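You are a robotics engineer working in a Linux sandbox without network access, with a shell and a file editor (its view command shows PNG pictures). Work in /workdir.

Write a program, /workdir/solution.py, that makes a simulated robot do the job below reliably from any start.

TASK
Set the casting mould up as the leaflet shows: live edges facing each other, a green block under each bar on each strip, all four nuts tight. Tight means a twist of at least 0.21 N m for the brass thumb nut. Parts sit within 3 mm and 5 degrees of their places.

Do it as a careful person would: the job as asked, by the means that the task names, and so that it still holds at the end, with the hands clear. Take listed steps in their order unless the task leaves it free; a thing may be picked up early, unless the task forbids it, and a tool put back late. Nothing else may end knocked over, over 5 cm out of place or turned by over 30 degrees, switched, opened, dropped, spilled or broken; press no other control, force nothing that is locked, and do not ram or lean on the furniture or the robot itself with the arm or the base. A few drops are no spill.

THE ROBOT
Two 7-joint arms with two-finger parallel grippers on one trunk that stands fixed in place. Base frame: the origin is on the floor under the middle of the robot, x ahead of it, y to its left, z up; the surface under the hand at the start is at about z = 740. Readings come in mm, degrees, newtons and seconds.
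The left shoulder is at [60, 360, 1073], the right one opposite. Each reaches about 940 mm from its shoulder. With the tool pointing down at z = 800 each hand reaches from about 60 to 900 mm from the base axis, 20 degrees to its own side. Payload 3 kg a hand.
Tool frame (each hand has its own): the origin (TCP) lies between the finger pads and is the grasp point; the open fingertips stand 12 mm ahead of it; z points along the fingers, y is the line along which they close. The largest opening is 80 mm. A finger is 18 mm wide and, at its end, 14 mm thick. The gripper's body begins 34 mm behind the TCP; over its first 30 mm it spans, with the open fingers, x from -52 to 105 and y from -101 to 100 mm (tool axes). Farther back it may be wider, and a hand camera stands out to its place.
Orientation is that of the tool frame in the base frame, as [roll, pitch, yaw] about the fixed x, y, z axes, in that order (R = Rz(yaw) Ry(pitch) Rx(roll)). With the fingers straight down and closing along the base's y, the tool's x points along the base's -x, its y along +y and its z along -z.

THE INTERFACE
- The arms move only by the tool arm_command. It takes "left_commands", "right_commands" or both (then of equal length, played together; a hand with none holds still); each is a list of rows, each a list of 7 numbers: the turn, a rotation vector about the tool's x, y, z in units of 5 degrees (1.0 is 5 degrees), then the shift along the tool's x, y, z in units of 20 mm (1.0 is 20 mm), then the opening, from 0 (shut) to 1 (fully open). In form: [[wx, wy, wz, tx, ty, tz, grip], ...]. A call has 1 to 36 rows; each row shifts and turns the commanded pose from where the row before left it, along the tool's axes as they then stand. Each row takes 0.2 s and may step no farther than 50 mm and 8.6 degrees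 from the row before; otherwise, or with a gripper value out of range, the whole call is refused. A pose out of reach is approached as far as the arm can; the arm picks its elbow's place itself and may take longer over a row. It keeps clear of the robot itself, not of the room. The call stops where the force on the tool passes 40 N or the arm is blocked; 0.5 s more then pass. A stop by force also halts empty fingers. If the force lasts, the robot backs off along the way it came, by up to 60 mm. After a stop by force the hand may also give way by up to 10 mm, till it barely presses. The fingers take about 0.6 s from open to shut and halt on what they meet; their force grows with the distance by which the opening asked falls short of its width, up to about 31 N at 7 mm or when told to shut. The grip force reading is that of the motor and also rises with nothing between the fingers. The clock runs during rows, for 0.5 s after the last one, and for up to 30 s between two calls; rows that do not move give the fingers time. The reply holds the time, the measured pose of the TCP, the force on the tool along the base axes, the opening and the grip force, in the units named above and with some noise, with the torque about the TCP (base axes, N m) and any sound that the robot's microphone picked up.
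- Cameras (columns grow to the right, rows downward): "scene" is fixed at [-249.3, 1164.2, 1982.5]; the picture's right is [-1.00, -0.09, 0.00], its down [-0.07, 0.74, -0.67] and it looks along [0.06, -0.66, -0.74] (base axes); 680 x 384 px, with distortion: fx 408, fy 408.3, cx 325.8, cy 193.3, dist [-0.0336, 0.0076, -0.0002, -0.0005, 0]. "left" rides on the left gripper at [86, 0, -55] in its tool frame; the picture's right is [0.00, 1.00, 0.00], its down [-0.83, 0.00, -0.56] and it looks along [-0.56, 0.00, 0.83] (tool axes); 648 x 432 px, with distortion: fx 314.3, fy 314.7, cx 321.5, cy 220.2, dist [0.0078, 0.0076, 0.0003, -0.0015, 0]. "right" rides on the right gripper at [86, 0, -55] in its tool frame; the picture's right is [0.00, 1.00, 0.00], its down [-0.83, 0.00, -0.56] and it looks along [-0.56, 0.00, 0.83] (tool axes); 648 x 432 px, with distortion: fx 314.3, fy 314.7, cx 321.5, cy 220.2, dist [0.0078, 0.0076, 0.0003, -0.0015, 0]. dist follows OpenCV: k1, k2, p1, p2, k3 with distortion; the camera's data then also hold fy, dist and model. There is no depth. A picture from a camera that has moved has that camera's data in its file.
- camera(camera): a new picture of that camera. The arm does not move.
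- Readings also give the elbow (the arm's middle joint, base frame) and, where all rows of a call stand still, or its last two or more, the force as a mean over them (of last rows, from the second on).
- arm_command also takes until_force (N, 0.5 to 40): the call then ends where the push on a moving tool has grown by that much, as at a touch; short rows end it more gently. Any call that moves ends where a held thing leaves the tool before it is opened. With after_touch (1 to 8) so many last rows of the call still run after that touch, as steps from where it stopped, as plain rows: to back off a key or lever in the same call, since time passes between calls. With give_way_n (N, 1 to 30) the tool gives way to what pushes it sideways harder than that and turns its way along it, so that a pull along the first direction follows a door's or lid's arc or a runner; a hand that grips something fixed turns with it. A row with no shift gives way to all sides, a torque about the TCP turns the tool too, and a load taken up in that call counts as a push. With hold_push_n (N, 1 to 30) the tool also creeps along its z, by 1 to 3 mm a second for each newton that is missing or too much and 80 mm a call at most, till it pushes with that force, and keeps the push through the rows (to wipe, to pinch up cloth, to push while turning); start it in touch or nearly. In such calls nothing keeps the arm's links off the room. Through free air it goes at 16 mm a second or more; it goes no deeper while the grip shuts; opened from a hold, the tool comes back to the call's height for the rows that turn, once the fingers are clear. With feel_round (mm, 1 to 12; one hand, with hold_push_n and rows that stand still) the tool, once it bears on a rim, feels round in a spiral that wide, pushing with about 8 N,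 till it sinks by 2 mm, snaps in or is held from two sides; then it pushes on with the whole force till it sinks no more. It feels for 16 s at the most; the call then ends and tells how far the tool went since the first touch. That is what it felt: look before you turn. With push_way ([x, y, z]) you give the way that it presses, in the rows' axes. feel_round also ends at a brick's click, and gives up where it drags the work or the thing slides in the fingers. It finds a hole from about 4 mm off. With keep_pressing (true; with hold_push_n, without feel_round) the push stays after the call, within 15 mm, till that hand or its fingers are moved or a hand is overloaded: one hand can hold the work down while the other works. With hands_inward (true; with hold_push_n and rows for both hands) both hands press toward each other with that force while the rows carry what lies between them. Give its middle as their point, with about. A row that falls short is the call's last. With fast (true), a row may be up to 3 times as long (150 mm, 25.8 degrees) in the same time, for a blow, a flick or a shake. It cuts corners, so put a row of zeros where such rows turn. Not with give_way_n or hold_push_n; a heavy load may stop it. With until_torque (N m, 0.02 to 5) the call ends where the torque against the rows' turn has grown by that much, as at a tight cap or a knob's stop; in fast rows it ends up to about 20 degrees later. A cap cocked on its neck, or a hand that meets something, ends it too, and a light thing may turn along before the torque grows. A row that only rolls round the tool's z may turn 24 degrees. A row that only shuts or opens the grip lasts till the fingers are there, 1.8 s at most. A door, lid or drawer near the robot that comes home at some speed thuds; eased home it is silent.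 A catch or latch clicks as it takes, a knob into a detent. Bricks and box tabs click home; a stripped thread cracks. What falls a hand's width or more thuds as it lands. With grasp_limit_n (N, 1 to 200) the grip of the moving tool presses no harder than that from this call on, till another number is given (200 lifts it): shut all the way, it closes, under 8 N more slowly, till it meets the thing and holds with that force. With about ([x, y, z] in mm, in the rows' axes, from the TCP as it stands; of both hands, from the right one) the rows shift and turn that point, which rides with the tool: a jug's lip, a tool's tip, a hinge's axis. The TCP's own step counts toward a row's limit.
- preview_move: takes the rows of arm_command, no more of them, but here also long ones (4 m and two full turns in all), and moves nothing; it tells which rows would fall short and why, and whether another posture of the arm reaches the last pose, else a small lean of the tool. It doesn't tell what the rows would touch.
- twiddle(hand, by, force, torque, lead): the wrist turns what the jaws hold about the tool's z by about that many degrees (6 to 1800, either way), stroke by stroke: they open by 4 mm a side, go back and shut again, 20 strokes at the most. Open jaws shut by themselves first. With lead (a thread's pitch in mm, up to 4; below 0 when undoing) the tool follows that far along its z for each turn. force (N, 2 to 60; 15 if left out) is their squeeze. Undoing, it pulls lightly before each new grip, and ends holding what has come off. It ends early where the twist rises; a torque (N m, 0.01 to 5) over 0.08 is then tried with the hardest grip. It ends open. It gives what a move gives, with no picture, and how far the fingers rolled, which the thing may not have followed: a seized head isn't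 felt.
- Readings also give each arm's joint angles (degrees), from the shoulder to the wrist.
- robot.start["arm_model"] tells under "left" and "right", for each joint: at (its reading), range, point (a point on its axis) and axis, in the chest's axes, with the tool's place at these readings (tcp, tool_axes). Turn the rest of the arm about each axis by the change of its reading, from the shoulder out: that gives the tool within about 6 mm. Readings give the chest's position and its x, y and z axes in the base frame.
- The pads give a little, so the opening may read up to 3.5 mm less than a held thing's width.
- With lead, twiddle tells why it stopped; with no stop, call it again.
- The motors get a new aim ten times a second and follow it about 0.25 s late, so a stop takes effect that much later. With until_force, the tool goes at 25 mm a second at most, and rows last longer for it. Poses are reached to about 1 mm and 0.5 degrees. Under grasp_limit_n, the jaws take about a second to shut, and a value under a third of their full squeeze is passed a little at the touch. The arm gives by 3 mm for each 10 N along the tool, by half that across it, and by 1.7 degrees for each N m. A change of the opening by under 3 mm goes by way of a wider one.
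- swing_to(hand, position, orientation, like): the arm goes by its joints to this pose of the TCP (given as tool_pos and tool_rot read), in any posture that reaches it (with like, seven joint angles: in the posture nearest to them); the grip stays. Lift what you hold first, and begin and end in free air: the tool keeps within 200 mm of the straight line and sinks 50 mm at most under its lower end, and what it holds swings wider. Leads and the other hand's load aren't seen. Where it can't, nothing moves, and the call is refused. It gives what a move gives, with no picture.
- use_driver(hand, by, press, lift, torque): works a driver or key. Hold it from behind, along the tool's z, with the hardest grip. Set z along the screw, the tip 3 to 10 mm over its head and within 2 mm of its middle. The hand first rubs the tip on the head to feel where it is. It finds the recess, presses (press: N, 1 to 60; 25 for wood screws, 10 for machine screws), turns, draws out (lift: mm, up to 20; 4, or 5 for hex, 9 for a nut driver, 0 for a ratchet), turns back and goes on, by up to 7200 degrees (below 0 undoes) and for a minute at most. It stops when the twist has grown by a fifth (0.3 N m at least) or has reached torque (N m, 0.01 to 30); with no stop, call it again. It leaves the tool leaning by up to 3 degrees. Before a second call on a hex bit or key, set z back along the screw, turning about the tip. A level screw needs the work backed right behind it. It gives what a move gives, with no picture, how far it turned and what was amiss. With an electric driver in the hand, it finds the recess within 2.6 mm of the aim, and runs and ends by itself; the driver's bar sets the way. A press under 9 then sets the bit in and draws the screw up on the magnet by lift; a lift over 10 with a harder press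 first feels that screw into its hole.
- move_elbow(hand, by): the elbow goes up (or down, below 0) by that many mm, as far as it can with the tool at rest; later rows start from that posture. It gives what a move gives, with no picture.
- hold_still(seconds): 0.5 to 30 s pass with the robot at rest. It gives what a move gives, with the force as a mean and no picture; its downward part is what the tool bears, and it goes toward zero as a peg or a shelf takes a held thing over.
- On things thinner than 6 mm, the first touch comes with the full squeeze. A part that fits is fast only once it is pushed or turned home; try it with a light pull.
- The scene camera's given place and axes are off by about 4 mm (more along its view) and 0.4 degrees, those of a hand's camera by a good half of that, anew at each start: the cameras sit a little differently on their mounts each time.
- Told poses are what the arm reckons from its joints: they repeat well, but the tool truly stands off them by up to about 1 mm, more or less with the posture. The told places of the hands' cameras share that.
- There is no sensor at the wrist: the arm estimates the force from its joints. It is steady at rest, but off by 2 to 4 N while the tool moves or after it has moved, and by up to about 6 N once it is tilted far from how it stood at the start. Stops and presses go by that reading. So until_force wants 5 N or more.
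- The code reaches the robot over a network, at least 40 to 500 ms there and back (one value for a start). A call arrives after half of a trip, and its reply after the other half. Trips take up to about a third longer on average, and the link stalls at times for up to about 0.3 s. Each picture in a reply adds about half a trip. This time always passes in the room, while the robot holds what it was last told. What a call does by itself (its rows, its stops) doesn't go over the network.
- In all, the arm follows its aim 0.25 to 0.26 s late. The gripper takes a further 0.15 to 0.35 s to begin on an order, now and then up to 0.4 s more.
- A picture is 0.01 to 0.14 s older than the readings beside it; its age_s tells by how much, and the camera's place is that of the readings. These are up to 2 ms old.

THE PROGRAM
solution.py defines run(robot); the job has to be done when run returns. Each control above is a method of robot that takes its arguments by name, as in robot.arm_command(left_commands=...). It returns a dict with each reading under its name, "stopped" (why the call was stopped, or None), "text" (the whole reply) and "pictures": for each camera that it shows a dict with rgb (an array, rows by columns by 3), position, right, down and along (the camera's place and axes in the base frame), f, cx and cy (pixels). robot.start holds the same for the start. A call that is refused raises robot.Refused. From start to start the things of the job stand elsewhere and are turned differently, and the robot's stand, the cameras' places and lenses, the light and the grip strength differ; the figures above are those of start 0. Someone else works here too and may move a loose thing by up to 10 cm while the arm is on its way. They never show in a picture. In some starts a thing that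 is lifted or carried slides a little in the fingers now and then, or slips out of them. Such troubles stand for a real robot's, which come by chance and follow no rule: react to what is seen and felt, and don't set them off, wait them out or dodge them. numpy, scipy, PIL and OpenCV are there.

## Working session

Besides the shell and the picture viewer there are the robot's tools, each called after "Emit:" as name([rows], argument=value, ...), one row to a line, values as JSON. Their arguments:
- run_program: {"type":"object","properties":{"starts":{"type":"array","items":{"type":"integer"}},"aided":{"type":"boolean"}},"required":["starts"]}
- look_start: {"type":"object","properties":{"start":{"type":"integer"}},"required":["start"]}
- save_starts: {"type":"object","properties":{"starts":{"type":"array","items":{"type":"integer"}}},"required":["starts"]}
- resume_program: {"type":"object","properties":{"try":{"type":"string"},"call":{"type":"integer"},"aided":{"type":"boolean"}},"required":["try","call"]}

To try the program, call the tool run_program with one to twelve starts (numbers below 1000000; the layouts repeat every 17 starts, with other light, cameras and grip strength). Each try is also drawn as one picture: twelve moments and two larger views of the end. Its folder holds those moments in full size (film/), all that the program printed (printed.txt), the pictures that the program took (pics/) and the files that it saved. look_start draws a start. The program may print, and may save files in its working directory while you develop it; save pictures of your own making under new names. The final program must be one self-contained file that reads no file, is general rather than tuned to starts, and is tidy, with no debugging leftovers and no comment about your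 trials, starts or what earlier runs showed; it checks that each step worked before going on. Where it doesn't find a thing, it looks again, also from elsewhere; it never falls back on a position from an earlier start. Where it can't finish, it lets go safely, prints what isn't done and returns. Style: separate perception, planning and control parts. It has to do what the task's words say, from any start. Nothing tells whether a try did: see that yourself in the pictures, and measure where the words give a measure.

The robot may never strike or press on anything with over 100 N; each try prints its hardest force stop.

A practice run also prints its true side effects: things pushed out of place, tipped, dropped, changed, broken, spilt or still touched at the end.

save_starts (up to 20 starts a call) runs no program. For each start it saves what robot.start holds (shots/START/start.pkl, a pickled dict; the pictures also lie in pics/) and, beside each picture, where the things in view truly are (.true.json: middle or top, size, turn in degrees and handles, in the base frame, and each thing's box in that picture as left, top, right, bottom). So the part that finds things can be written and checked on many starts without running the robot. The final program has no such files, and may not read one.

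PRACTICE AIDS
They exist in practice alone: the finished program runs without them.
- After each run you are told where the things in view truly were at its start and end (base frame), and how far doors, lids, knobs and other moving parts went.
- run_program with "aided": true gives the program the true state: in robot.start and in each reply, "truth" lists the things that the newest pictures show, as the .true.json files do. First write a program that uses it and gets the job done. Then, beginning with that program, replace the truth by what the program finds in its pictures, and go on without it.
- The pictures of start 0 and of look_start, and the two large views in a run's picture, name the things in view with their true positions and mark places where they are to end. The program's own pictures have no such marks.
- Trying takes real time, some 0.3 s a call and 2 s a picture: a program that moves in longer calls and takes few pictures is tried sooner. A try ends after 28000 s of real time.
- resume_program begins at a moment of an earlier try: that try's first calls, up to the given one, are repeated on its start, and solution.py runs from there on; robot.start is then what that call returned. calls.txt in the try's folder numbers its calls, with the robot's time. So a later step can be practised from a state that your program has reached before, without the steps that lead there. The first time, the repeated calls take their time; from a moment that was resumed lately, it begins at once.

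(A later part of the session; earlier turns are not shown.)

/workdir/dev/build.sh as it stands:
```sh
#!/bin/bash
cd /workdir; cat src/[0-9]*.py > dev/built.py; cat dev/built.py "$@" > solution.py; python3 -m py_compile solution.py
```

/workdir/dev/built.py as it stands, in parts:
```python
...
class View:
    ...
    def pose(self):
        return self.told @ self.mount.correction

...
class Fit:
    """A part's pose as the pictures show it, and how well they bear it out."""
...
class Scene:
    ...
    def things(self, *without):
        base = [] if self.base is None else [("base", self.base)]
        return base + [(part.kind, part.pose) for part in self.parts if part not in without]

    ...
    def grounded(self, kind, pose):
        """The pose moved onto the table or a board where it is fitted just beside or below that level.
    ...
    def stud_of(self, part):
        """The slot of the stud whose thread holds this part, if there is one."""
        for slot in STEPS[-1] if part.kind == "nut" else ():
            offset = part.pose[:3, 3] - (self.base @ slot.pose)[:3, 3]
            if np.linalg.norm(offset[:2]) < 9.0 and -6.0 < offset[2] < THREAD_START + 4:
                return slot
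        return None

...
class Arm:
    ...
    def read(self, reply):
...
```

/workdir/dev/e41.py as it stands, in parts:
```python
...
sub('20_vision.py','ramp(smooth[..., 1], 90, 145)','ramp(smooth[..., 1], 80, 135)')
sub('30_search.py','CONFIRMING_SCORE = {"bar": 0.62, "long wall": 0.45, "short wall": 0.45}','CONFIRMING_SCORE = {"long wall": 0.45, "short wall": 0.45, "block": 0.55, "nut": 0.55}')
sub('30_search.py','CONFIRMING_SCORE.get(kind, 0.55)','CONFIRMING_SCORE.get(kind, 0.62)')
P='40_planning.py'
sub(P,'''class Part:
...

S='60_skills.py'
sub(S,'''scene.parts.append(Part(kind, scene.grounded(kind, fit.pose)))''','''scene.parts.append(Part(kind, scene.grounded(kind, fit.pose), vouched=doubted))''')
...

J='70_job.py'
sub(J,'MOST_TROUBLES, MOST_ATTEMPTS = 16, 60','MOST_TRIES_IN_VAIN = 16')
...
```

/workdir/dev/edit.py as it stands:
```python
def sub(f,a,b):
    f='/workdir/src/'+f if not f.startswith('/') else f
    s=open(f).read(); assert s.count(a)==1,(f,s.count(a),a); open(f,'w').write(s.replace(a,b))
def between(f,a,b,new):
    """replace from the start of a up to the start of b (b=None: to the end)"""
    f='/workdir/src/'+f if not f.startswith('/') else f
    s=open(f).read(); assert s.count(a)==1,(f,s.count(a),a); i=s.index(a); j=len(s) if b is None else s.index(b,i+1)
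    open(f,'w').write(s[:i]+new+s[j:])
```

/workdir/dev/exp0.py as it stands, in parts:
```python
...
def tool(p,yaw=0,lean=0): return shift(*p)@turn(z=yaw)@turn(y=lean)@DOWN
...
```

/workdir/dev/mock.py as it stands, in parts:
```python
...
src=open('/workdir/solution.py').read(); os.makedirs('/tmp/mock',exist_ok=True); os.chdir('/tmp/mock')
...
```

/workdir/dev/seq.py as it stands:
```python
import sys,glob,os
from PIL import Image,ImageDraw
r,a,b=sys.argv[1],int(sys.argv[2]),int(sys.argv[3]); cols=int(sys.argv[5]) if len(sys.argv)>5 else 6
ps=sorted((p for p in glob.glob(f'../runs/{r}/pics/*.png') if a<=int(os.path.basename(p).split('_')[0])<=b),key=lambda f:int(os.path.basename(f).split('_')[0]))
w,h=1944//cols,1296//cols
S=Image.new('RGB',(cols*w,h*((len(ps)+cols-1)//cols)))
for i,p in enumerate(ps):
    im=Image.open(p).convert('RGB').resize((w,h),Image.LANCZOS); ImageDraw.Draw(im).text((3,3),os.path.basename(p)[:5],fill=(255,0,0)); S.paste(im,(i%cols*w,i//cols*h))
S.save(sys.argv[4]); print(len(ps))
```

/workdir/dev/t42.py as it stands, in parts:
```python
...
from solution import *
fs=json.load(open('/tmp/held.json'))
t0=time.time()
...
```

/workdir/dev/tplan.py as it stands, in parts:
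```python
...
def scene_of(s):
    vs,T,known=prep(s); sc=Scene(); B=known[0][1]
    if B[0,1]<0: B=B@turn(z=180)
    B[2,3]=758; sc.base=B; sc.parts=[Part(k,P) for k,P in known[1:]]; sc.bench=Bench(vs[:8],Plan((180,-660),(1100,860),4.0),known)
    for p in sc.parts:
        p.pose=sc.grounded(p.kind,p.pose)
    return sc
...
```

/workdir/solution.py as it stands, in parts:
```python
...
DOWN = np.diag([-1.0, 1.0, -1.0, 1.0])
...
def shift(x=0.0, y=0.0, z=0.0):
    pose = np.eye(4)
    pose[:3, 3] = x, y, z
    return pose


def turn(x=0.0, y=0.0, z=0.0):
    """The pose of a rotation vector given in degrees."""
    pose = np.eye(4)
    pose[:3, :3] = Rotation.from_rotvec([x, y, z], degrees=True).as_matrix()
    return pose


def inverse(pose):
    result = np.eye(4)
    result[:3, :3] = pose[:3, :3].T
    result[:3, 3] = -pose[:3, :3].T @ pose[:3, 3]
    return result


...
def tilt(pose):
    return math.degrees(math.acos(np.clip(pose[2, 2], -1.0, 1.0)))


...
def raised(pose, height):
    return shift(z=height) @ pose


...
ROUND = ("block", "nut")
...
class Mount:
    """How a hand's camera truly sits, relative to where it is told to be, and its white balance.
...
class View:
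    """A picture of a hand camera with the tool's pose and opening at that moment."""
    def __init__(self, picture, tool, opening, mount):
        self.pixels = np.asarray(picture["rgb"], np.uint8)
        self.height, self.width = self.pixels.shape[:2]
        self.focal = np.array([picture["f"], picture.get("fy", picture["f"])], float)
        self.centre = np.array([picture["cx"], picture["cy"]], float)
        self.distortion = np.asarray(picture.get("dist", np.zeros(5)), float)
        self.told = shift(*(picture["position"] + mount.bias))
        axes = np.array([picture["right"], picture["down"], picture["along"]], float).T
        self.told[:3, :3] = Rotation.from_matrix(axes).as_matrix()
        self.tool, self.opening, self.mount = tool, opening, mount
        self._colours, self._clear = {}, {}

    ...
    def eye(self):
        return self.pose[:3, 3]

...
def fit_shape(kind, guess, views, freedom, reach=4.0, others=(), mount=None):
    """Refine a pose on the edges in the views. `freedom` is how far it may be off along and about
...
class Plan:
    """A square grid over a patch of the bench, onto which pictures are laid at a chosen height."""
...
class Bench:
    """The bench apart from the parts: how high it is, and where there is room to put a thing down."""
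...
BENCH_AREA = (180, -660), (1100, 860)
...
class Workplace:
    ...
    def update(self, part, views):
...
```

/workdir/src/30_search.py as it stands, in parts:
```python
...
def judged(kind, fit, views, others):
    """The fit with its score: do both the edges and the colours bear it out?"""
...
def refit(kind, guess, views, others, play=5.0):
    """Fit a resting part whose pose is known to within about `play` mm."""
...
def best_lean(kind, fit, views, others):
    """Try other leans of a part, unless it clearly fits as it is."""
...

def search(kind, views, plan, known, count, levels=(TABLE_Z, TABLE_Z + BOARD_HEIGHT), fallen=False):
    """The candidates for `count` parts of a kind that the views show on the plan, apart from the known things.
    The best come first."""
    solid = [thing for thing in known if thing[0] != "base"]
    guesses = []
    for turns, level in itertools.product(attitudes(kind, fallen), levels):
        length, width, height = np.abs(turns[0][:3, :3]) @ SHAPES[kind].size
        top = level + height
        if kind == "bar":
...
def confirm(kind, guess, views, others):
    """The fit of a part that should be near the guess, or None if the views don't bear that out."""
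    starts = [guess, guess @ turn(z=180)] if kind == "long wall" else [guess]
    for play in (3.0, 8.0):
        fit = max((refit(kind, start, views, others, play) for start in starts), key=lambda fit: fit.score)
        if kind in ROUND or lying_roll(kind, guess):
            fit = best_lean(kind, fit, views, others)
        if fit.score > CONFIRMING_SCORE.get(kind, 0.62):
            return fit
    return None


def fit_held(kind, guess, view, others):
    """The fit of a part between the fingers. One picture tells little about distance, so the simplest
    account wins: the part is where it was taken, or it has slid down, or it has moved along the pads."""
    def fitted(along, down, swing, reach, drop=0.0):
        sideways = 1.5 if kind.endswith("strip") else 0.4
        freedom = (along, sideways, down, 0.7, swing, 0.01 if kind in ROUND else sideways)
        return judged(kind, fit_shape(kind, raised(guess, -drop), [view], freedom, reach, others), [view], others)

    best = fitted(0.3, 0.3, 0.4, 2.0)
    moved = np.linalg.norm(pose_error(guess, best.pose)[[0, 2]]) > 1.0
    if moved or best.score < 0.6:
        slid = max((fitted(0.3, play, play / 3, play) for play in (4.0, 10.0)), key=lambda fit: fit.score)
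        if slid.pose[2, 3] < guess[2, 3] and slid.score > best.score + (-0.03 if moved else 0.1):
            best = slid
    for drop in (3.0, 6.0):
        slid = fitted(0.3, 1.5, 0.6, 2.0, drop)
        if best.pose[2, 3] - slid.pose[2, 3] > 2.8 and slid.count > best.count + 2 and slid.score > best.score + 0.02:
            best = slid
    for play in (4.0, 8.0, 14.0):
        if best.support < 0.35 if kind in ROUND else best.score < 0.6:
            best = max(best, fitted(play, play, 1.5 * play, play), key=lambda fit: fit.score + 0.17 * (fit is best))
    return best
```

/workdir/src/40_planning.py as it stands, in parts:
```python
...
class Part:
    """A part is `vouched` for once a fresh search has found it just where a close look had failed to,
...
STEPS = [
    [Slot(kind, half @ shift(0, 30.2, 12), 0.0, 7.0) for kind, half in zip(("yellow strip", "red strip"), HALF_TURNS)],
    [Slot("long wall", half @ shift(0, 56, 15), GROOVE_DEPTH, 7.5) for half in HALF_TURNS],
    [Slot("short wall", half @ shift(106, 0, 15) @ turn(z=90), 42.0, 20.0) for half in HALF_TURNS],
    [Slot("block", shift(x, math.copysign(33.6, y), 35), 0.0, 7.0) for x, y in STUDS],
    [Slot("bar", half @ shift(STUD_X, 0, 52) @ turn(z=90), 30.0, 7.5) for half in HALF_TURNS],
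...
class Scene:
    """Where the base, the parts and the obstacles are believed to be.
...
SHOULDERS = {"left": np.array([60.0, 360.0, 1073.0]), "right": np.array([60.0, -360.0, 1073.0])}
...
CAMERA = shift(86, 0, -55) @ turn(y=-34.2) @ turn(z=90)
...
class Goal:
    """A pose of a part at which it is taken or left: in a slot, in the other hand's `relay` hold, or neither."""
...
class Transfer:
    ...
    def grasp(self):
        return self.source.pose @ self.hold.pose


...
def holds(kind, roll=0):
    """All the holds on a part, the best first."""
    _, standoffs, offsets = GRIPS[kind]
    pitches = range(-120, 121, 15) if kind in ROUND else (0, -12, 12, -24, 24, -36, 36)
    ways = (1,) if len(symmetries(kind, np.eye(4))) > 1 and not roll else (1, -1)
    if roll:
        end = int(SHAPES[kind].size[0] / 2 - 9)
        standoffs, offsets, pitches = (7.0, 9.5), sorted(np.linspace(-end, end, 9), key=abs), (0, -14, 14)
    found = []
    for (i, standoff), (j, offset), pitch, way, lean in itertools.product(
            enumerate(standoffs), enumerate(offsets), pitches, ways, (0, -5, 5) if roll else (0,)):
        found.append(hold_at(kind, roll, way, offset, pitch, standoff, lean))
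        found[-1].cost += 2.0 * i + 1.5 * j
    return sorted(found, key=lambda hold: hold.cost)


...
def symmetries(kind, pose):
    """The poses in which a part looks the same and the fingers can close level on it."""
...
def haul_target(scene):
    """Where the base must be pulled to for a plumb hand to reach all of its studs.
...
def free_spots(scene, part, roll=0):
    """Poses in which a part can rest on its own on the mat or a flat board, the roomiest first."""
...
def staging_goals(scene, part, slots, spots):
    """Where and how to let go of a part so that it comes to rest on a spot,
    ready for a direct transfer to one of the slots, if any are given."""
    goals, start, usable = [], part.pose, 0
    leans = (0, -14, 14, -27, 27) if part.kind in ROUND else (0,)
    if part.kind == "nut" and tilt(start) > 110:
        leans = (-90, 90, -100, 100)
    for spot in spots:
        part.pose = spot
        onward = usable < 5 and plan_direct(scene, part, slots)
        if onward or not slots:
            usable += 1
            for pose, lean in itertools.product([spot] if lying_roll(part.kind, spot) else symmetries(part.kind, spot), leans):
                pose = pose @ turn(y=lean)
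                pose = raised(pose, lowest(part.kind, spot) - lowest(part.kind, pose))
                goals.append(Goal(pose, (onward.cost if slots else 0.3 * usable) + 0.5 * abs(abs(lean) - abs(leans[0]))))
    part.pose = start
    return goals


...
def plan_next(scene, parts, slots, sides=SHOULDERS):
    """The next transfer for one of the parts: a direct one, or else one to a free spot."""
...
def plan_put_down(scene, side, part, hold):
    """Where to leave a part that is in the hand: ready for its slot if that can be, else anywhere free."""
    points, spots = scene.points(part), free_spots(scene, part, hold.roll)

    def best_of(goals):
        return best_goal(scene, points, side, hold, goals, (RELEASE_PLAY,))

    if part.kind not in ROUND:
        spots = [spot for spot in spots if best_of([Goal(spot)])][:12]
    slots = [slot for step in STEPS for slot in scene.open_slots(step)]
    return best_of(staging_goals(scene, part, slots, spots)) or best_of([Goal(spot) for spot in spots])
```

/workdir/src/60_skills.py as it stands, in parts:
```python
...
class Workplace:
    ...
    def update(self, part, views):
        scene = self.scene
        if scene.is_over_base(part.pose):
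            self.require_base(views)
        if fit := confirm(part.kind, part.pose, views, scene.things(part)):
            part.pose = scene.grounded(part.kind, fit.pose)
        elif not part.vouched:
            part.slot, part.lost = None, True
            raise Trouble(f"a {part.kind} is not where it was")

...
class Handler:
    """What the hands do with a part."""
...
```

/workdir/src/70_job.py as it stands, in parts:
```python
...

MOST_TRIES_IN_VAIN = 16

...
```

View /tmp/s.png

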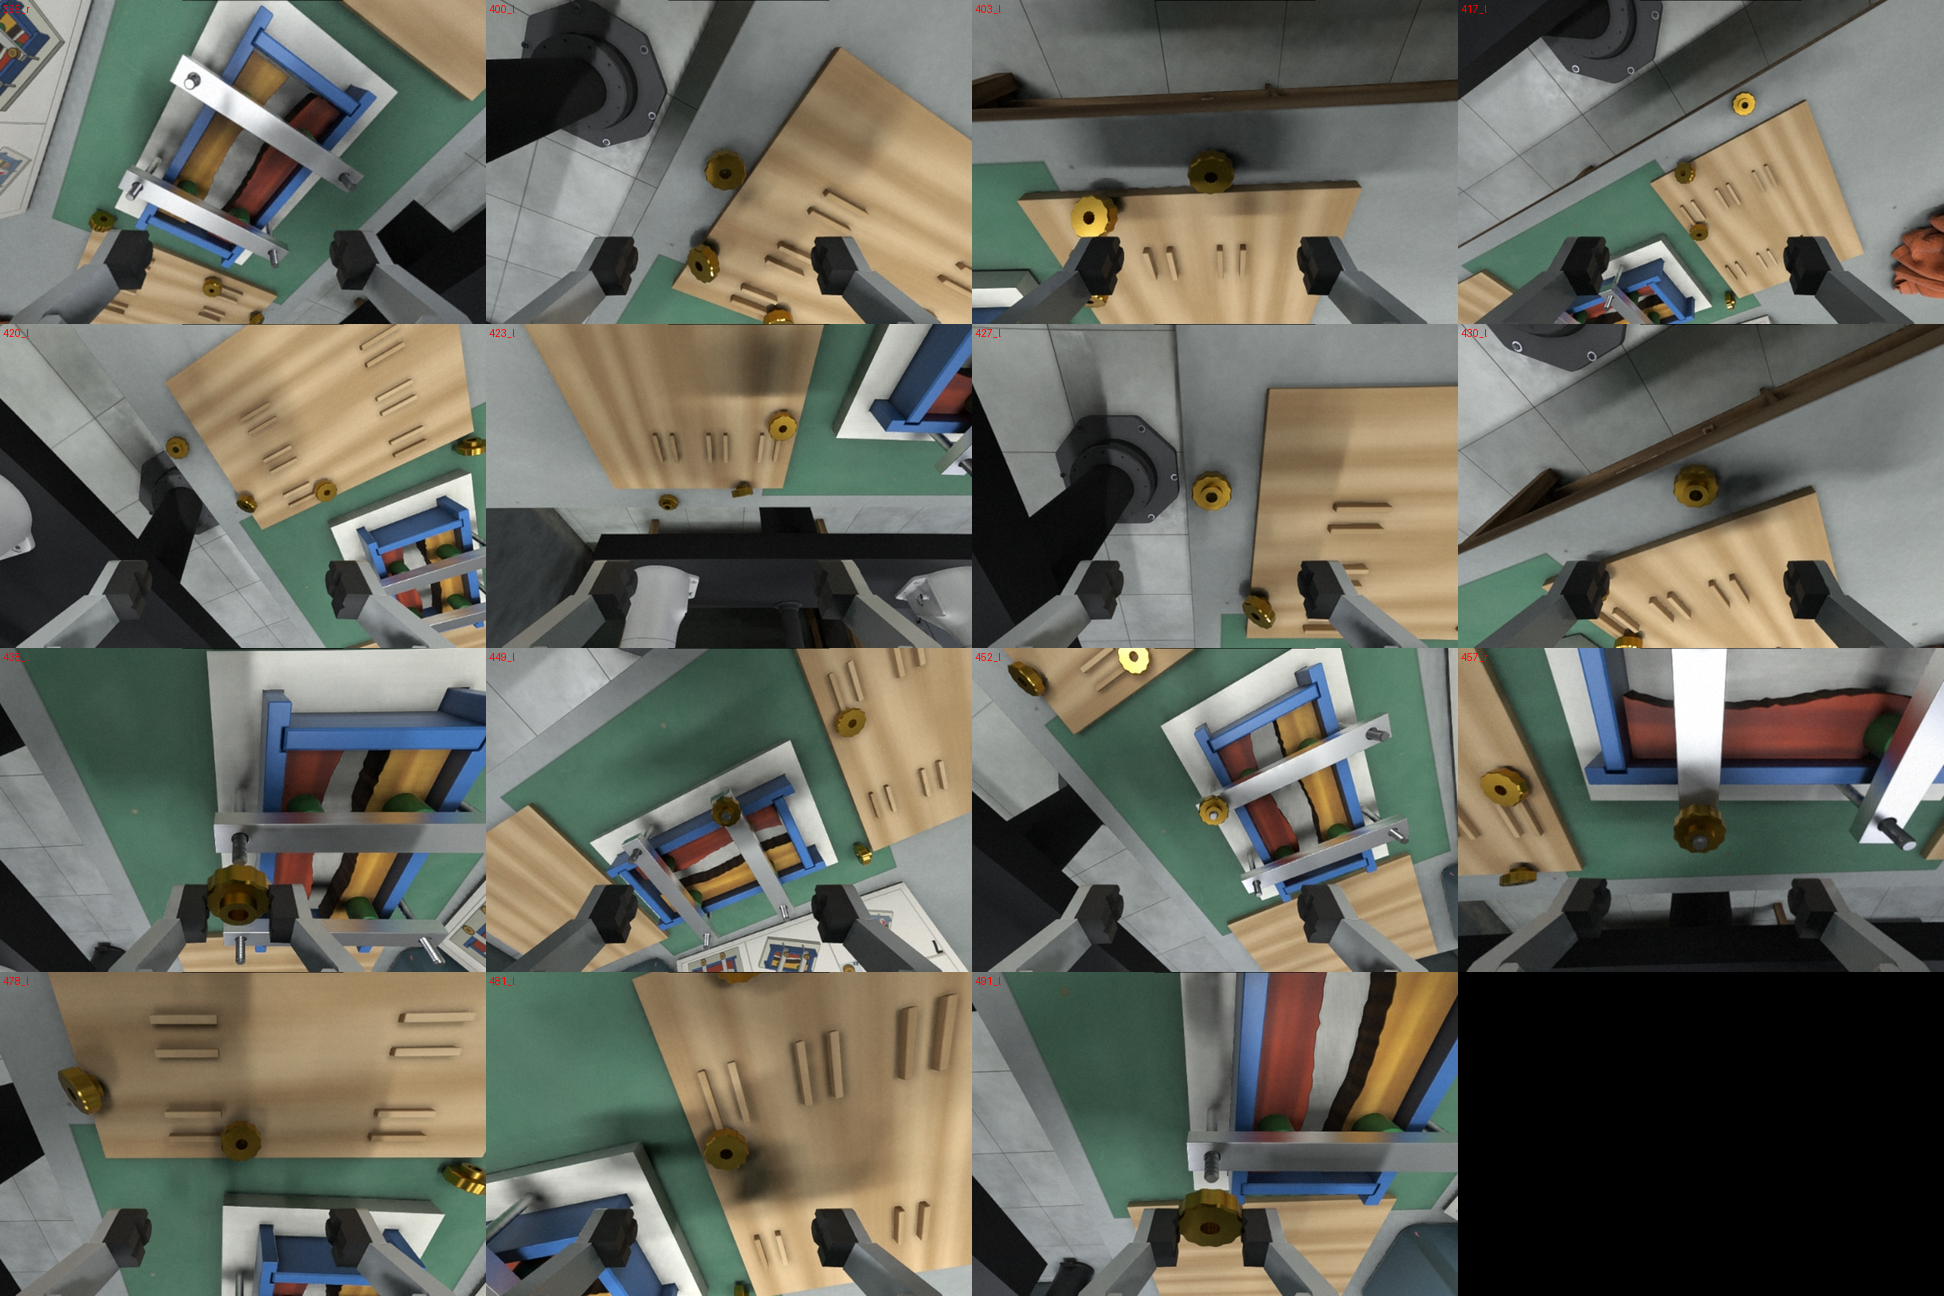

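```bash
cd /workdir/dev; python3 - <<'E'
from edit import *
sub('30_search.py','''def search(kind, views,''','''def right_way_up(fit, views, others):
    """A nut's disc fits either way up; its collar and its hole decide."""
    def merit(fit):
        return fit.support + 0.4 * math.log(fit.count + 1)

    start = fit.pose @ shift(z=5.0) @ turn(y=180)
    over = judged("nut", fit_shape("nut", start, views, (1.5, 1.5, 2, 2, 3, 0.01), 2.0, others), views, others)
    return over if merit(over) > merit(fit) + 0.07 else fit


def search(kind, views,''')
sub('30_search.py','''            fit = best_lean(kind, fit, views, others)
        if fit.score > CONFIRMING''','''            fit = best_lean(kind, fit, views, others)
        if kind == "nut":
            fit = right_way_up(fit, views, others)
        if fit.score > CONFIRMING''')
sub('30_search.py','''key=lambda fit: fit.score + 0.17 * (fit is best))
    return best''','''key=lambda fit: fit.score + 0.17 * (fit is best))
    return right_way_up(best, [view], others) if kind == "nut" else best''')
sub('40_planning.py','''    return best_of(staging_goals(scene, part, slots, spots)) or best_of([Goal(spot) for spot in spots])''','''    as_it_is = [pose for spot in spots for pose in (
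        symmetries("nut", spot @ turn(y=180)) if part.kind == "nut" and tilt(part.pose) > 90 else [spot])]
    return best_of(staging_goals(scene, part, slots, spots)) or best_of([Goal(pose) for pose in as_it_is])''')
sub('70_job.py','MOST_TRIES_IN_VAIN = 16','MOST_TRIES_IN_VAIN = 30')
E
./build.sh; sed -n '/^class Hold/,/^@dataclass/p' ../src/40_planning.py; cat mock.py | head -90; cat > t43.py <<'E'
import sys,json,time,glob,os; sys.path.insert(0,'..')
import numpy as np
from PIL import Image
from solution import *
fs=json.load(open('/tmp/held.json'))
def load(f,w):
    j=json.load(open('../'+f[:-4]+'.json')); j['rgb']=np.asarray(Image.open('../'+f).convert('RGB')); j['position']=np.array(j['position'])
    m=Mount(); m.calibrated=True
    v=View(j,np.eye(4),w,m); v.tool=v.told@inverse(CAMERA); return v
for i,f in enumerate(fs):
    v=load(f,25.5); guess=v.tool@inverse(holds('nut')[0].pose)
    up=max((judged('nut',fit_shape('nut',guess@shift(x,0,z),[v],(3,3,3,2,2,.01),3.0),[v],()) for x in (-3,0,3) for z in (0,-4)),key=lambda f:f.score)
    h=fit_held('nut',up.pose,v,())
    allp=sorted([g[3:] for g in glob.glob('../'+os.path.dirname(f)+'/*.png')],key=lambda g:int(os.path.basename(g).split('_')[0]))
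    p=allp[allp.index(f)-1]; v=load(p,80); guess=raised(v.tool,-62)@inverse(holds('nut')[0].pose)
    up=max((refit('nut',guess@shift(x,y,z),[v],(),3.0) for x in (-5,0,5) for y in (-3,3) for z in (0,-5)),key=lambda f:f.score)
    r=right_way_up(up,[v],())
    print(i,'held %3.0f'%tilt(h.pose),'| rest %.2f tilt %3.0f -> %.2f'%(up.score,tilt(up.pose),r.score),'FLIP' if r is not up else '','<<<' if i in(65,67,68) else '')
E
python3 t43.py
```

```text
class Hold:
    """The tool's pose in the part's frame, and the part's width between the pads.
    `roll` tells from which side the fingers come, as `lying_roll` does."""
    pose: np.ndarray
    width: float
    cost: float = 0.0
    roll: int = 0

    @property
    def pitch(self):
        return tilt(self.pose @ DOWN)


STUD_HOLD = Hold(shift(z=STUD_TOP - 18) @ DOWN, 8.0)


@dataclass
"""smoke test: runs solution.py on a kinematic stand-in with perfect perception. usage: mock.py LAYOUT"""
import sys,os,importlib.util,time
from tplan import scene_of
import numpy as np
from scipy.spatial.transform import Rotation as R
src=open('/workdir/solution.py').read(); os.makedirs('/tmp/mock',exist_ok=True); os.chdir('/tmp/mock')
cut=src.find('# ---- development logging'); cut=len(src) if cut<0 else cut
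import types; M=types.ModuleType('sol'); sys.modules['sol']=M; G=M.__dict__
exec(compile(src[:cut],'solution.py','exec'),G)
S=scene_of(int(sys.argv[1]))
class Bot:
    class Refused(Exception): pass
    def __init__(s):
        s.P={'left':M.shift(602,310,1104)@M.DOWN,'right':M.shift(593,-175,1011)@M.DOWN}; s.w={h:80. for h in s.P}; s.tw={h:M.twist_and_lean(h,s.P[h])[0] for h in s.P}; s.t=0; s.n=0; s.start=s.rep()
    def rep(s):
        o={'t':s.t,'text':'every row is in reach','stopped':None}
        for h,P in s.P.items():
            o.update({h+'_tool_pos':P[:3,3].tolist(),h+'_tool_rot':R.from_matrix(P[:3,:3]).as_euler('xyz',degrees=True).tolist(),h+'_force':[0,0,0],h+'_torque':[0,0,0],h+'_width':s.w[h],h+'_joint angles':[0]*6+[s.tw[h]*(1 if h=='left' else -1)-45]})
        return o
    def arm_command(s,left_commands=None,right_commands=None,**k):
        s.n+=1
        for h,rows in (('left',left_commands),('right',right_commands)):
            if not rows: continue
            assert 1<=len(rows)<=36
            for r in rows:
                r=np.array(r); a=np.linalg.norm(r[:3])*5
                assert np.linalg.norm(r[3:6])*20<=50 and (a<=8.6 or a<=24 and not r[:2].any() and not r[3:6].any()) and 0<=r[6]<=1,r
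                s.P[h]=s.P[h]@M.shift(*r[3:6]*20)@M.turn(*r[:3]*5); s.tw[h]=M.twist_and_lean(h,s.P[h],s.tw[h])[0]; s.t+=.2
                s.w[h]=r[6]*80 if r[6] else 26.5+s.n%2*1.5
        s.t+=.7; return s.rep()
    def preview_move(s,**k): return s.rep()
    def hold_still(s,**k): return s.rep()
    def camera(s,**k): return s.rep()
def explore(self):
    sc=self.scene; sc.base=S.base; sc.bench=M.Bench.__new__(M.Bench); vars(sc.bench).update(vars(S.bench)); sc.bench.plan=M.Plan(*M.BENCH_AREA,4.0)
    sc.parts=[M.Part(p.kind,p.pose) for p in S.parts]
def find_again(self,part):
    part.lost=False; P=M.shift(*part.pose[:2,3],760)@M.turn(z=M.heading(part.pose))@M.turn(x=0 if part.kind in M.ROUND else 180 if 'strip' in part.kind else 90)
    part.pose=M.raised(P,749-M.lowest(part.kind,P))
class V:
    def __init__(s,arm): s.tool=s.told=arm.pose; s.opening=arm.width; s.mount=arm.mount
M.Workplace.find_base_again=lambda s:setattr(s.scene,'base_lost',False); M.Workplace.explore=explore; M.Workplace.find_again=find_again; M.Arm.look=lambda s:V(s); M.Arm.holds_width=lambda s,w:not G.get('_S',{}).pop('empty',0)
G['fit_shape']=lambda k,g,*a,**kw:M.Fit(g,.9,50,score=.9); G['confirm']=G['fit_held']=G['fit_shape']; G['refit_base']=lambda g,*a:M.Fit(g,.9,50,score=.9)
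exec(compile('\n'*src[:cut].count('\n')+src[cut:],'solution.py','exec'),G)
b=Bot(); t=time.time(); G['run'](b); print('sim',round(b.t),'real',round(time.time()-t))
0 held   1 | rest 0.91 tilt   2 -> 0.91  
1 held   1 | rest 0.94 tilt   7 -> 0.94  
2 held   1 | rest 0.92 tilt   2 -> 0.92  
3 held   1 | rest 0.94 tilt   0 -> 0.94  
4 held   2 | rest 0.80 tilt   1 -> 0.80  
5 held   1 | rest 0.82 tilt   2 -> 0.82  
6 held   2 | rest 0.94 tilt   2 -> 0.94  
7 held   2 | rest 0.56 tilt   3 -> 0.56  
8 held   1 | rest 0.93 tilt   3 -> 0.93  
9 held   2 | rest 0.90 tilt   4 -> 0.90  
10 held   1 | rest 0.90 tilt   2 -> 0.90  
11 held   2 | rest 0.91 tilt   1 -> 0.91  
12 held   1 | rest 0.86 tilt   2 -> 0.86  
13 held   2 | rest 0.95 tilt   4 -> 0.95  
14 held   2 | rest 0.84 tilt   2 -> 0.84  
15 held   2 | rest 0.81 tilt   1 -> 0.81  
16 held   1 | rest 0.86 tilt   3 -> 0.86  
17 held   1 | rest 0.86 tilt   2 -> 0.86  
18 held   1 | rest 0.87 tilt   1 -> 0.87  
19 held   2 | rest 0.93 tilt   3 -> 0.93  
20 held   2 | rest 0.91 tilt   2 -> 0.91  
21 held   1 | rest 0.93 tilt  57 -> 0.93  
22 held   2 | rest 0.88 tilt   3 -> 0.88  
23 held   1 | rest 0.95 tilt   3 -> 0.95  
24 held   2 | rest 0.92 tilt   2 -> 0.92  
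25 held   2 | rest 0.95 tilt   2 -> 0.95  
26 held   2 | rest 0.84 tilt   3 -> 0.84  
27 held   2 | rest 0.90 tilt   1 -> 0.90  
28 held   1 | rest 0.93 tilt   1 -> 0.93  
29 held   2 | rest 0.95 tilt   3 -> 0.95  
30 held   2 | rest 0.90 tilt   1 -> 0.90  
31 held   1 | rest 0.93 tilt   2 -> 0.93  
32 held   2 | rest 0.90 tilt   3 -> 0.90  
33 held   2 | rest 0.93 tilt   3 -> 0.93  
34 held   2 | rest 0.89 tilt   6 -> 0.89  
35 held   2 | rest 0.91 tilt   3 -> 0.91  
36 held   1 | rest 0.86 tilt   1 -> 0.86  
37 held   1 | rest 0.80 tilt   2 -> 0.80  
38 held   1 | rest 0.92 tilt   1 -> 0.92  
39 held   0 | rest 0.87 tilt   2 -> 0.87  
40 held   2 | rest 0.95 tilt   3 -> 0.95  
41 held   1 | rest 0.87 tilt   2 -> 0.87  
42 held   2 | rest 0.75 tilt   2 -> 0.75  
43 held   2 | rest 0.93 tilt   3 -> 0.93  
44 held   1 | rest 0.81 tilt  23 -> 0.81  
45 held   3 | rest 0.88 tilt   3 -> 0.88  
46 held   2 | rest 0.89 tilt   1 -> 0.89  
47 held   3 | rest 0.94 tilt   1 -> 0.94  
48 held   1 | rest 0.89 tilt   2 -> 0.89  
49 held   1 | rest 0.83 tilt   4 -> 0.83  
50 held   1 | rest 0.88 tilt   1 -> 0.88  
51 held   2 | rest 0.91 tilt   2 -> 0.91  
52 held   2 | rest 0.94 tilt   2 -> 0.94  
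53 held   1 | rest 0.85 tilt   1 -> 0.85  
54 held   2 | rest 0.73 tilt   1 -> 0.73  
55 held   2 | rest 0.80 tilt   1 -> 0.80  
56 held   2 | rest 0.94 tilt   8 -> 0.94  
57 held   2 | rest 0.86 tilt   3 -> 0.86  
58 held   2 | rest 0.86 tilt   1 -> 0.86  
59 held   0 | rest 0.92 tilt  11 -> 0.92  
60 held   2 | rest 0.95 tilt   5 -> 0.95  
61 held   2 | rest 0.92 tilt   1 -> 0.92  
62 held   1 | rest 0.91 tilt   2 -> 0.91  
63 held   1 | rest 0.86 tilt   3 -> 0.86  
64 held   2 | rest 0.92 tilt   3 -> 0.92  
65 held 179 | rest 0.85 tilt   4 -> 0.83 FLIP <<<
66 held   1 | rest 0.91 tilt   4 -> 0.91  
67 held 177 | rest 0.85 tilt  17 -> 0.87 FLIP <<<
68 held 179 | rest 0.89 tilt   4 -> 0.89  <<<
69 held   2 | rest 0.92 tilt   2 -> 0.92  
70 held   2 | rest 0.90 tilt   1 -> 0.90  
71 held   1 | rest 0.94 tilt   2 -> 0.94  
72 held   2 | rest 0.62 tilt   7 -> 0.62  
73 held   2 | rest 0.88 tilt   2 -> 0.88  
74 held   2 | rest 0.92 tilt   4 -> 0.92  
75 held   1 | rest 0.84 tilt   2 -> 0.84  
76 held   2 | rest 0.94 tilt   0 -> 0.94  
77 held   1 | rest 0.87 tilt   1 -> 0.87  
78 held   2 | rest 0.93 tilt   2 -> 0.93  
79 held   2 | rest 0.88 tilt   2 -> 0.88  
80 held   1 | rest 0.87 tilt   3 -> 0.87  
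81 held   3 | rest 0.89 tilt   3 -> 0.89  
82 held   2 | rest 0.84 tilt   2 -> 0.84  
83 held   2 | rest 0.77 tilt   1 -> 0.77  
84 held   2 | rest 0.89 tilt   3 -> 0.89  
85 held   2 | rest 0.90 tilt   1 -> 0.90  
86 held   1 | rest 0.93 tilt  57 -> 0.93  
```

```bash
cd /workdir/dev; python3 - <<'E'
from edit import *
sub('30_search.py','''        if kind == "nut":
            fit = right_way_up(fit, views, others)
        if fit.score > CONFIRMING''','''        if fit.score > CONFIRMING''')
sub('60_skills.py','''        if fit := confirm(part.kind, part.pose, views, scene.things(part)):
            part.pose = scene.grounded(part.kind, fit.pose)
''','''        if fit := confirm(part.kind, part.pose, views, scene.things(part)):
            if part.kind == "nut" and not part.slot and not scene.stud_of(part):
                fit = right_way_up(fit, views, scene.things(part))
            part.pose = scene.grounded(part.kind, fit.pose)
''')
s=open('mock.py').read()
s=s.replace("exec(compile('\\n'*src[:cut]","""G['right_way_up']=lambda f,*a:f
if len(sys.argv)>2:
    st={'n':0}
    def fh(k,g,*a):
        if k=='nut':
            st['n']+=1
            if st['n']==2: g=g@M.shift(z=5)@M.turn(y=180); print('flip in hand')
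        return M.Fit(g,.9,50,score=.9)
    G['fit_held']=fh
    pd=M.Handler.put_down
    def put(self,arm,goal):
        print('put_down',arm.load.kind,'tilt %.0f -> %.0f'%(M.tilt(arm.load.pose),M.tilt(goal.pose)),goal.pose[:3,3].round(),'tool tilt %.0f'%M.tilt(goal.pose@arm.hold.pose@M.DOWN)); pd(self,arm,goal)
    M.Handler.put_down=put
exec(compile('\\n'*src[:cut]""")
open('mock.py','w').write(s)
E
./build.sh; (timeout 100 python3 mock.py 13 flip > /tmp/m1.txt 2>&1 &  timeout 100 python3 mock.py 15 flip > /tmp/m2.txt 2>&1; wait); cat /tmp/m1.txt /tmp/m2.txt
```

```text
put_down block tilt 90 -> 27 [ 492. -208.  764.] tool tilt 18
flip in hand
a nut has slid too far in the fingers
there is no way to take a nut
there is no way to take a nut
there is no way to take a nut
there is no way to take a nut
there is no way to take a nut
there is no way to take a nut
there is no way to take a nut
there is no way to take a nut
there is no way to take a nut
there is no way to take a nut
there is no way to take a nut
there is no way to take a nut
there is no way to take a nut
there is no way to take a nut
there is no way to take a nut
there is no way to take a nut
there is no way to take a nut
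there is no way to take a nut
there is no way to take a nut
there is no way to take a nut
there is no way to take a nut
there is no way to take a nut
there is no way to take a nut
there is no way to take a nut
there is no way to take a nut
there is no way to take a nut
there is no way to take a nut
there is no way to take a nut
there is no way to take a nut
Not done, still to be placed or tightened: nut, nut, nut, nut
sim 704 real 57
flip in hand
a nut has slid too far in the fingers
put_down nut tilt 180 -> 180 [460.  80. 748.] tool tilt 0
put_down nut tilt 40 -> 0 [ 532. -308.  756.] tool tilt 30
put_down nut tilt 86 -> 27 [ 532. -308.  759.] tool tilt 33
there is no way to take a nut
there is no way to take a nut
there is no way to take a nut
there is no way to take a nut
there is no way to take a nut
there is no way to take a nut
there is no way to take a nut
there is no way to take a nut
there is no way to take a nut
there is no way to take a nut
there is no way to take a nut
there is no way to take a nut
there is no way to take a nut
there is no way to take a nut
there is no way to take a nut
there is no way to take a nut
there is no way to take a nut
there is no way to take a nut
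there is no way to take a nut
there is no way to take a nut
there is no way to take a nut
there is no way to take a nut
there is no way to take a nut
there is no way to take a nut
there is no way to take a nut
there is no way to take a nut
there is no way to take a nut
there is no way to take a nut
there is no way to take a nut
there is no way to take a nut
Twist of the nuts in N m: 0.00, 0.00
Not done, still to be placed or tightened: nut, nut
sim 991 real 36
```

```bash
cd /workdir/dev; python3 seq.py 035_start123 100 330 /tmp/s.png 6 | tail -1
```

```text
37
```

View /tmp/s.png

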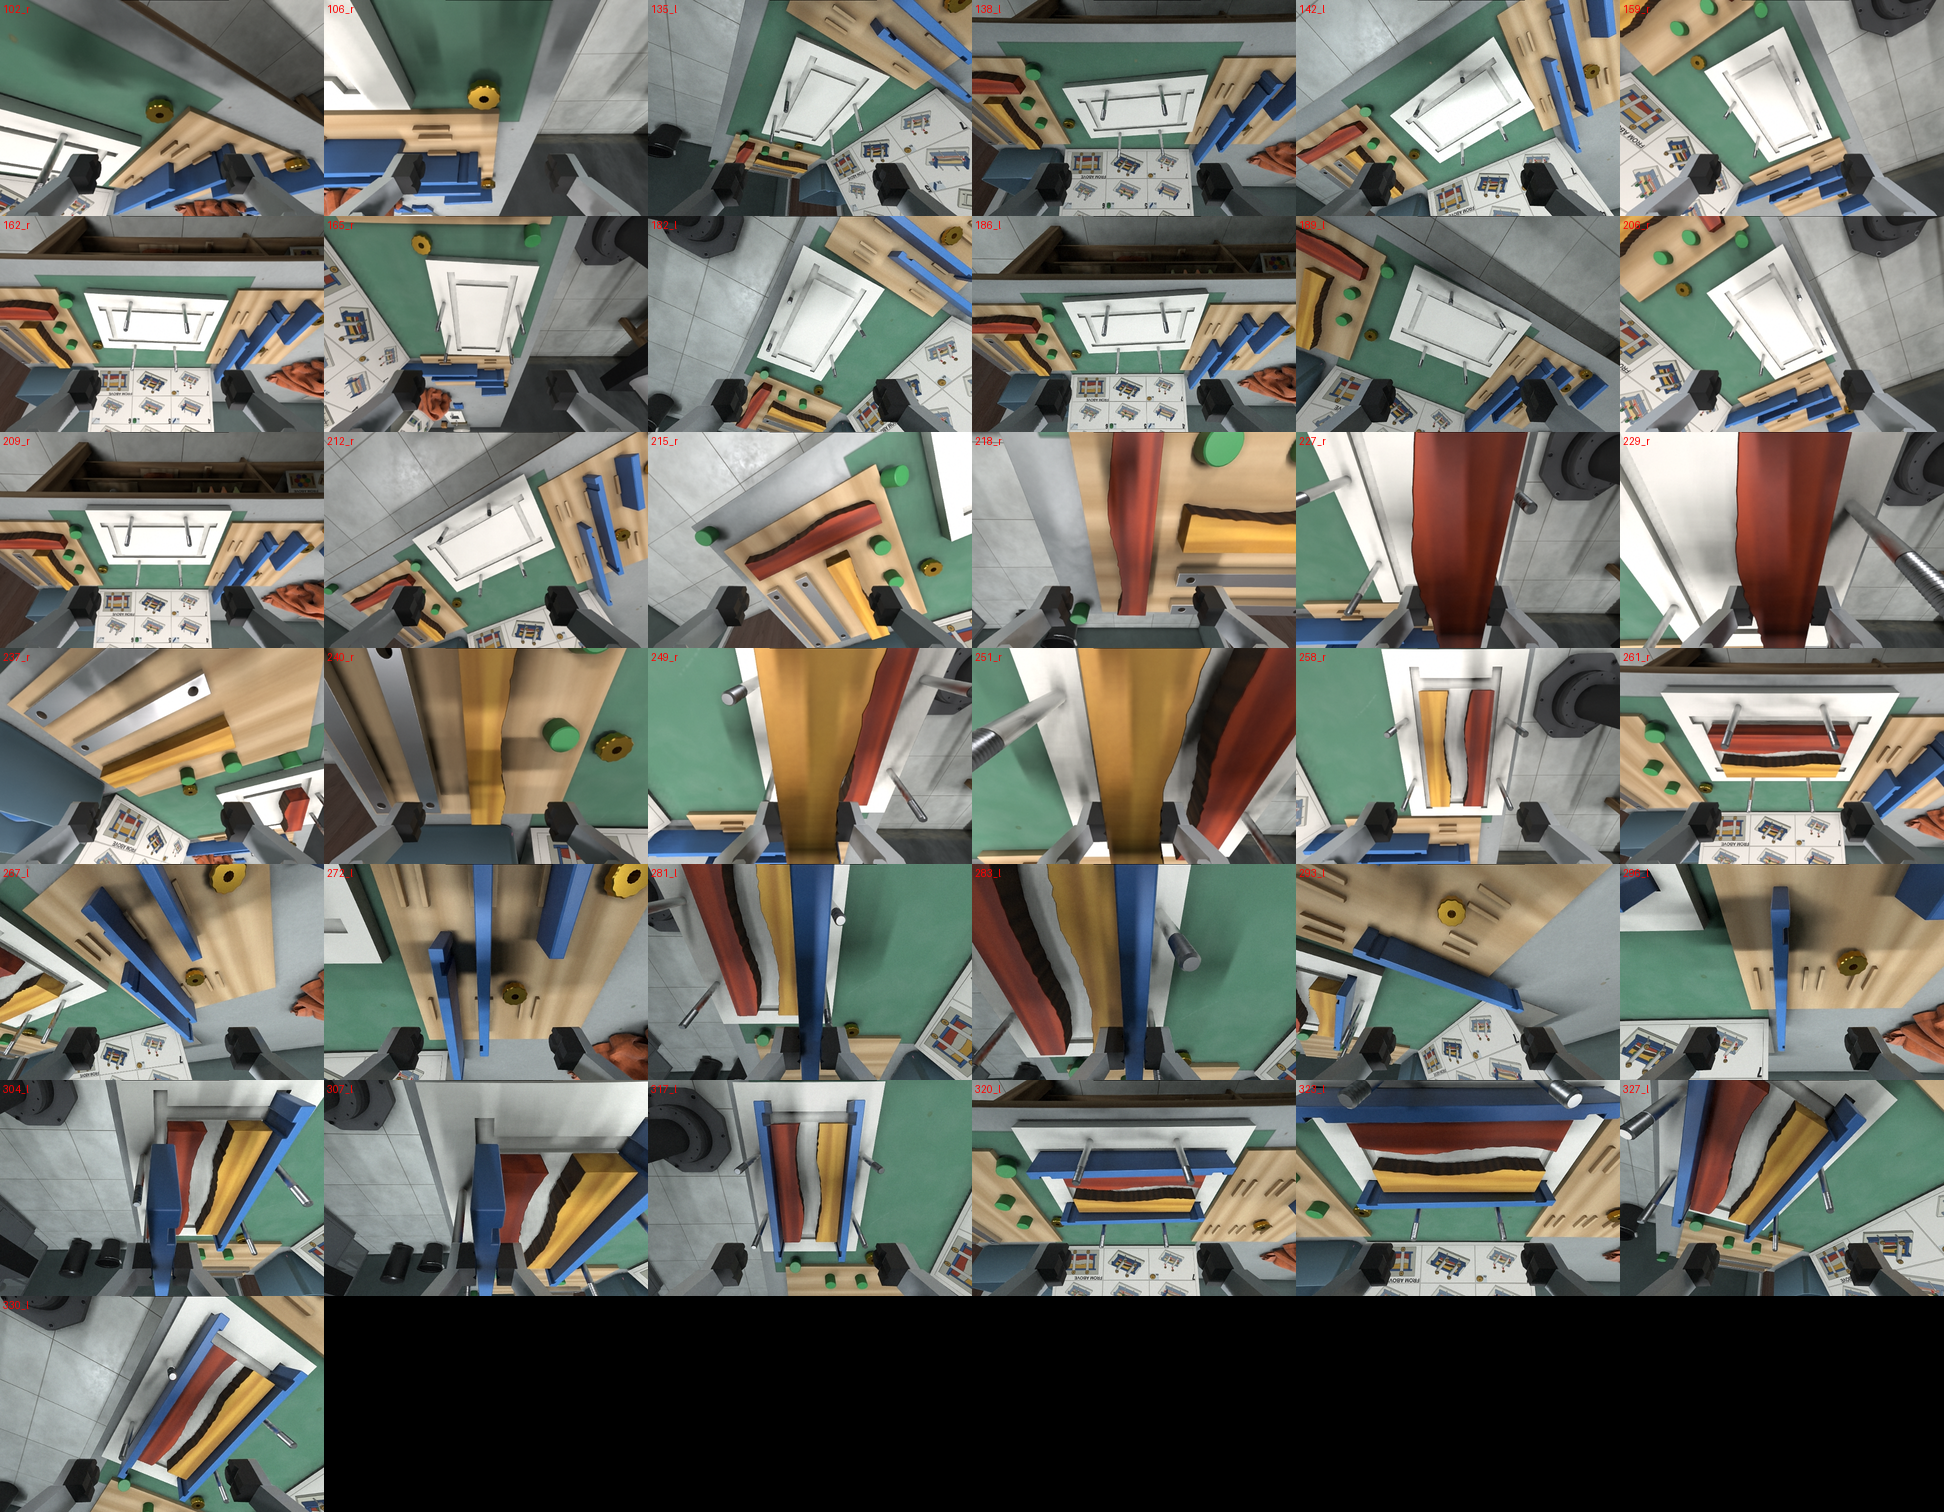

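```bash
cd /workdir/dev; python3 - <<'E'
from edit import *
sub('40_planning.py','''    pitches = range(-120, 121, 15) if kind in ROUND else (0, -12, 12, -24, 24, -36, 36)''','''    steepest = 165 if kind == "nut" else 120
    pitches = range(-steepest, steepest + 1, 15) if kind in ROUND else (0, -12, 12, -24, 24, -36, 36)''')
sub('40_planning.py','''    ready for a direct transfer to one of the slots, if any are given."""
    goals, start, usable = [], part.pose, 0
    leans = (0, -14, 14, -27, 27) if part.kind in ROUND else (0,)
    if part.kind == "nut" and tilt(start) > 110:
        leans = (-90, 90, -100, 100)
''','''    ready for a direct transfer to one of the slots, if any are given.
    A nut that is upside down is stood on its rim first, from as low as the leaning hand can come."""
    goals, start, usable = [], part.pose, 0
    leans, heights = (0, -14, 14, -27, 27) if part.kind in ROUND else (0,), (0,)
    if part.kind == "nut" and tilt(start) > 110:
        leans, heights = (-90, 90, -100, 100), (0, 9, 18, 27, 36)
''')
sub('40_planning.py','''                goals.append(Goal(pose, (onward.cost if slots else 0.3 * usable) + 0.5 * abs(abs(lean) - abs(leans[0]))))
''','''                cost = (onward.cost if slots else 0.3 * usable) + 0.5 * abs(abs(lean) - abs(leans[0]))
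                goals += [Goal(raised(pose, height), cost + height) for height in heights]
''')
E
./build.sh; cat > t44.py <<'E'
import sys,time; sys.path.insert(0,'..')
from tplan import scene_of
import solution as M, numpy as np
from solution import *
for L in map(int,sys.argv[1:]):
    S=scene_of(L); sc=Scene(); sc.base=S.base; sc.bench=Bench.__new__(Bench); vars(sc.bench).update(vars(S.bench)); sc.bench.plan=Plan(*BENCH_AREA,4.0)
    t=haul_target(sc)
    if t is not None: sc.base=t
    sc.parts=[Part(s.kind,sc.base@s.pose,slot=s) for st in STEPS[:-1] for s in st]
    nut=Part('nut',raised(sc.base@STEPS[-1][0].pose,30)); sc.parts.append(nut)
    for side in SHOULDERS:
        nut.pose=raised(sc.base@STEPS[-1][0].pose,30)
        tool=nut.pose@holds('nut')[0].pose; nut.pose=nut.pose@shift(z=5)@turn(y=180)
        hold=replace(holds('nut')[0],pose=inverse(nut.pose)@tool); t0=time.time()
        g=plan_put_down(sc,side,nut,hold); print(L,side,'put',g and (g.pose[:3,3].round(),round(tilt(g.pose)),round(tilt(g.pose@hold.pose@DOWN))),'%.1fs'%(time.time()-t0),flush=True)
    for sp in free_spots(sc,nut)[:5:2]:
        nut.pose=sp@turn(y=180); t0=time.time(); tr=plan_next(sc,[nut],STEPS[-1])
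        print(L,' flat',sp[:3,3].round(),tr and (tr.side,round(tilt(tr.grasp@DOWN)),tr.goal.pose[:3,3].round(),round(tilt(tr.goal.pose)),round(tilt(tr.goal.pose@tr.hold.pose@DOWN))),'%.1fs'%(time.time()-t0),flush=True)
E
(timeout 50 python3 t44.py 13 > /tmp/m1.txt 2>&1 &  timeout 50 python3 t44.py 15 > /tmp/m2.txt 2>&1; wait); cat /tmp/m1.txt /tmp/m2.txt; sed -n '/^def reach_cost/,/^def [a-z_]*(.*$/p;/^def posture_cost/,/^def [a-z_]*(.*$/p' ../src/40_planning.py
```

```text
13 left put None 0.9s
13 right put None 0.9s
13  flat [644.  68. 748.] None 1.2s
13  flat [648.  16. 748.] None 1.2s
13  flat [ 544. -212.  756.] None 1.2s
15 left put None 0.8s
15 right put None 0.9s
15  flat [432. -76. 748.] None 1.5s
15  flat [436.  36. 748.] None 1.4s
15  flat [ 532. -308.  756.] None 1.2s
def posture_cost(side, pose, headroom=0.0):
    """How awkward a tool pose is for an arm, which must also be able to rise from it."""
    spans = [wrist_distance(side, raised(pose, height)) for height in (0.0, headroom)]
    lean = tilt(pose @ DOWN)
    across = azimuth(side, pose[:3, 3]) * (1 if side == "right" else -1)
    if min(spans) < NEAREST or max(spans) > REACH[1] or lean > 56 or across > 73:
        return math.inf
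    swivel = wrist_swivel(side, pose)
    twist = abs(twist_and_lean(side, pose)[0]) + 0.7 * swivel
    if swivel > MOST_SWIVEL or twist > 150:
        return math.inf
    return (0.3 * lean + 0.1 * swivel + 0.01 * twist + 0.005 * spans[0] + 0.15 * max(0.0, twist - 95)
            + 0.1 * max(0.0, spans[0] - 670) + 1.0 * max(0.0, REACH[0] - min(spans)) + 0.8 * max(0.0, across - 64))


def reach_cost(scene, side, pose, headroom=0.0):
def reach_cost(scene, side, pose, headroom=0.0):
    return math.inf if scene.was_refused(side, pose) else posture_cost(side, pose, headroom)


def hand_boxes(opening, load=None):
```

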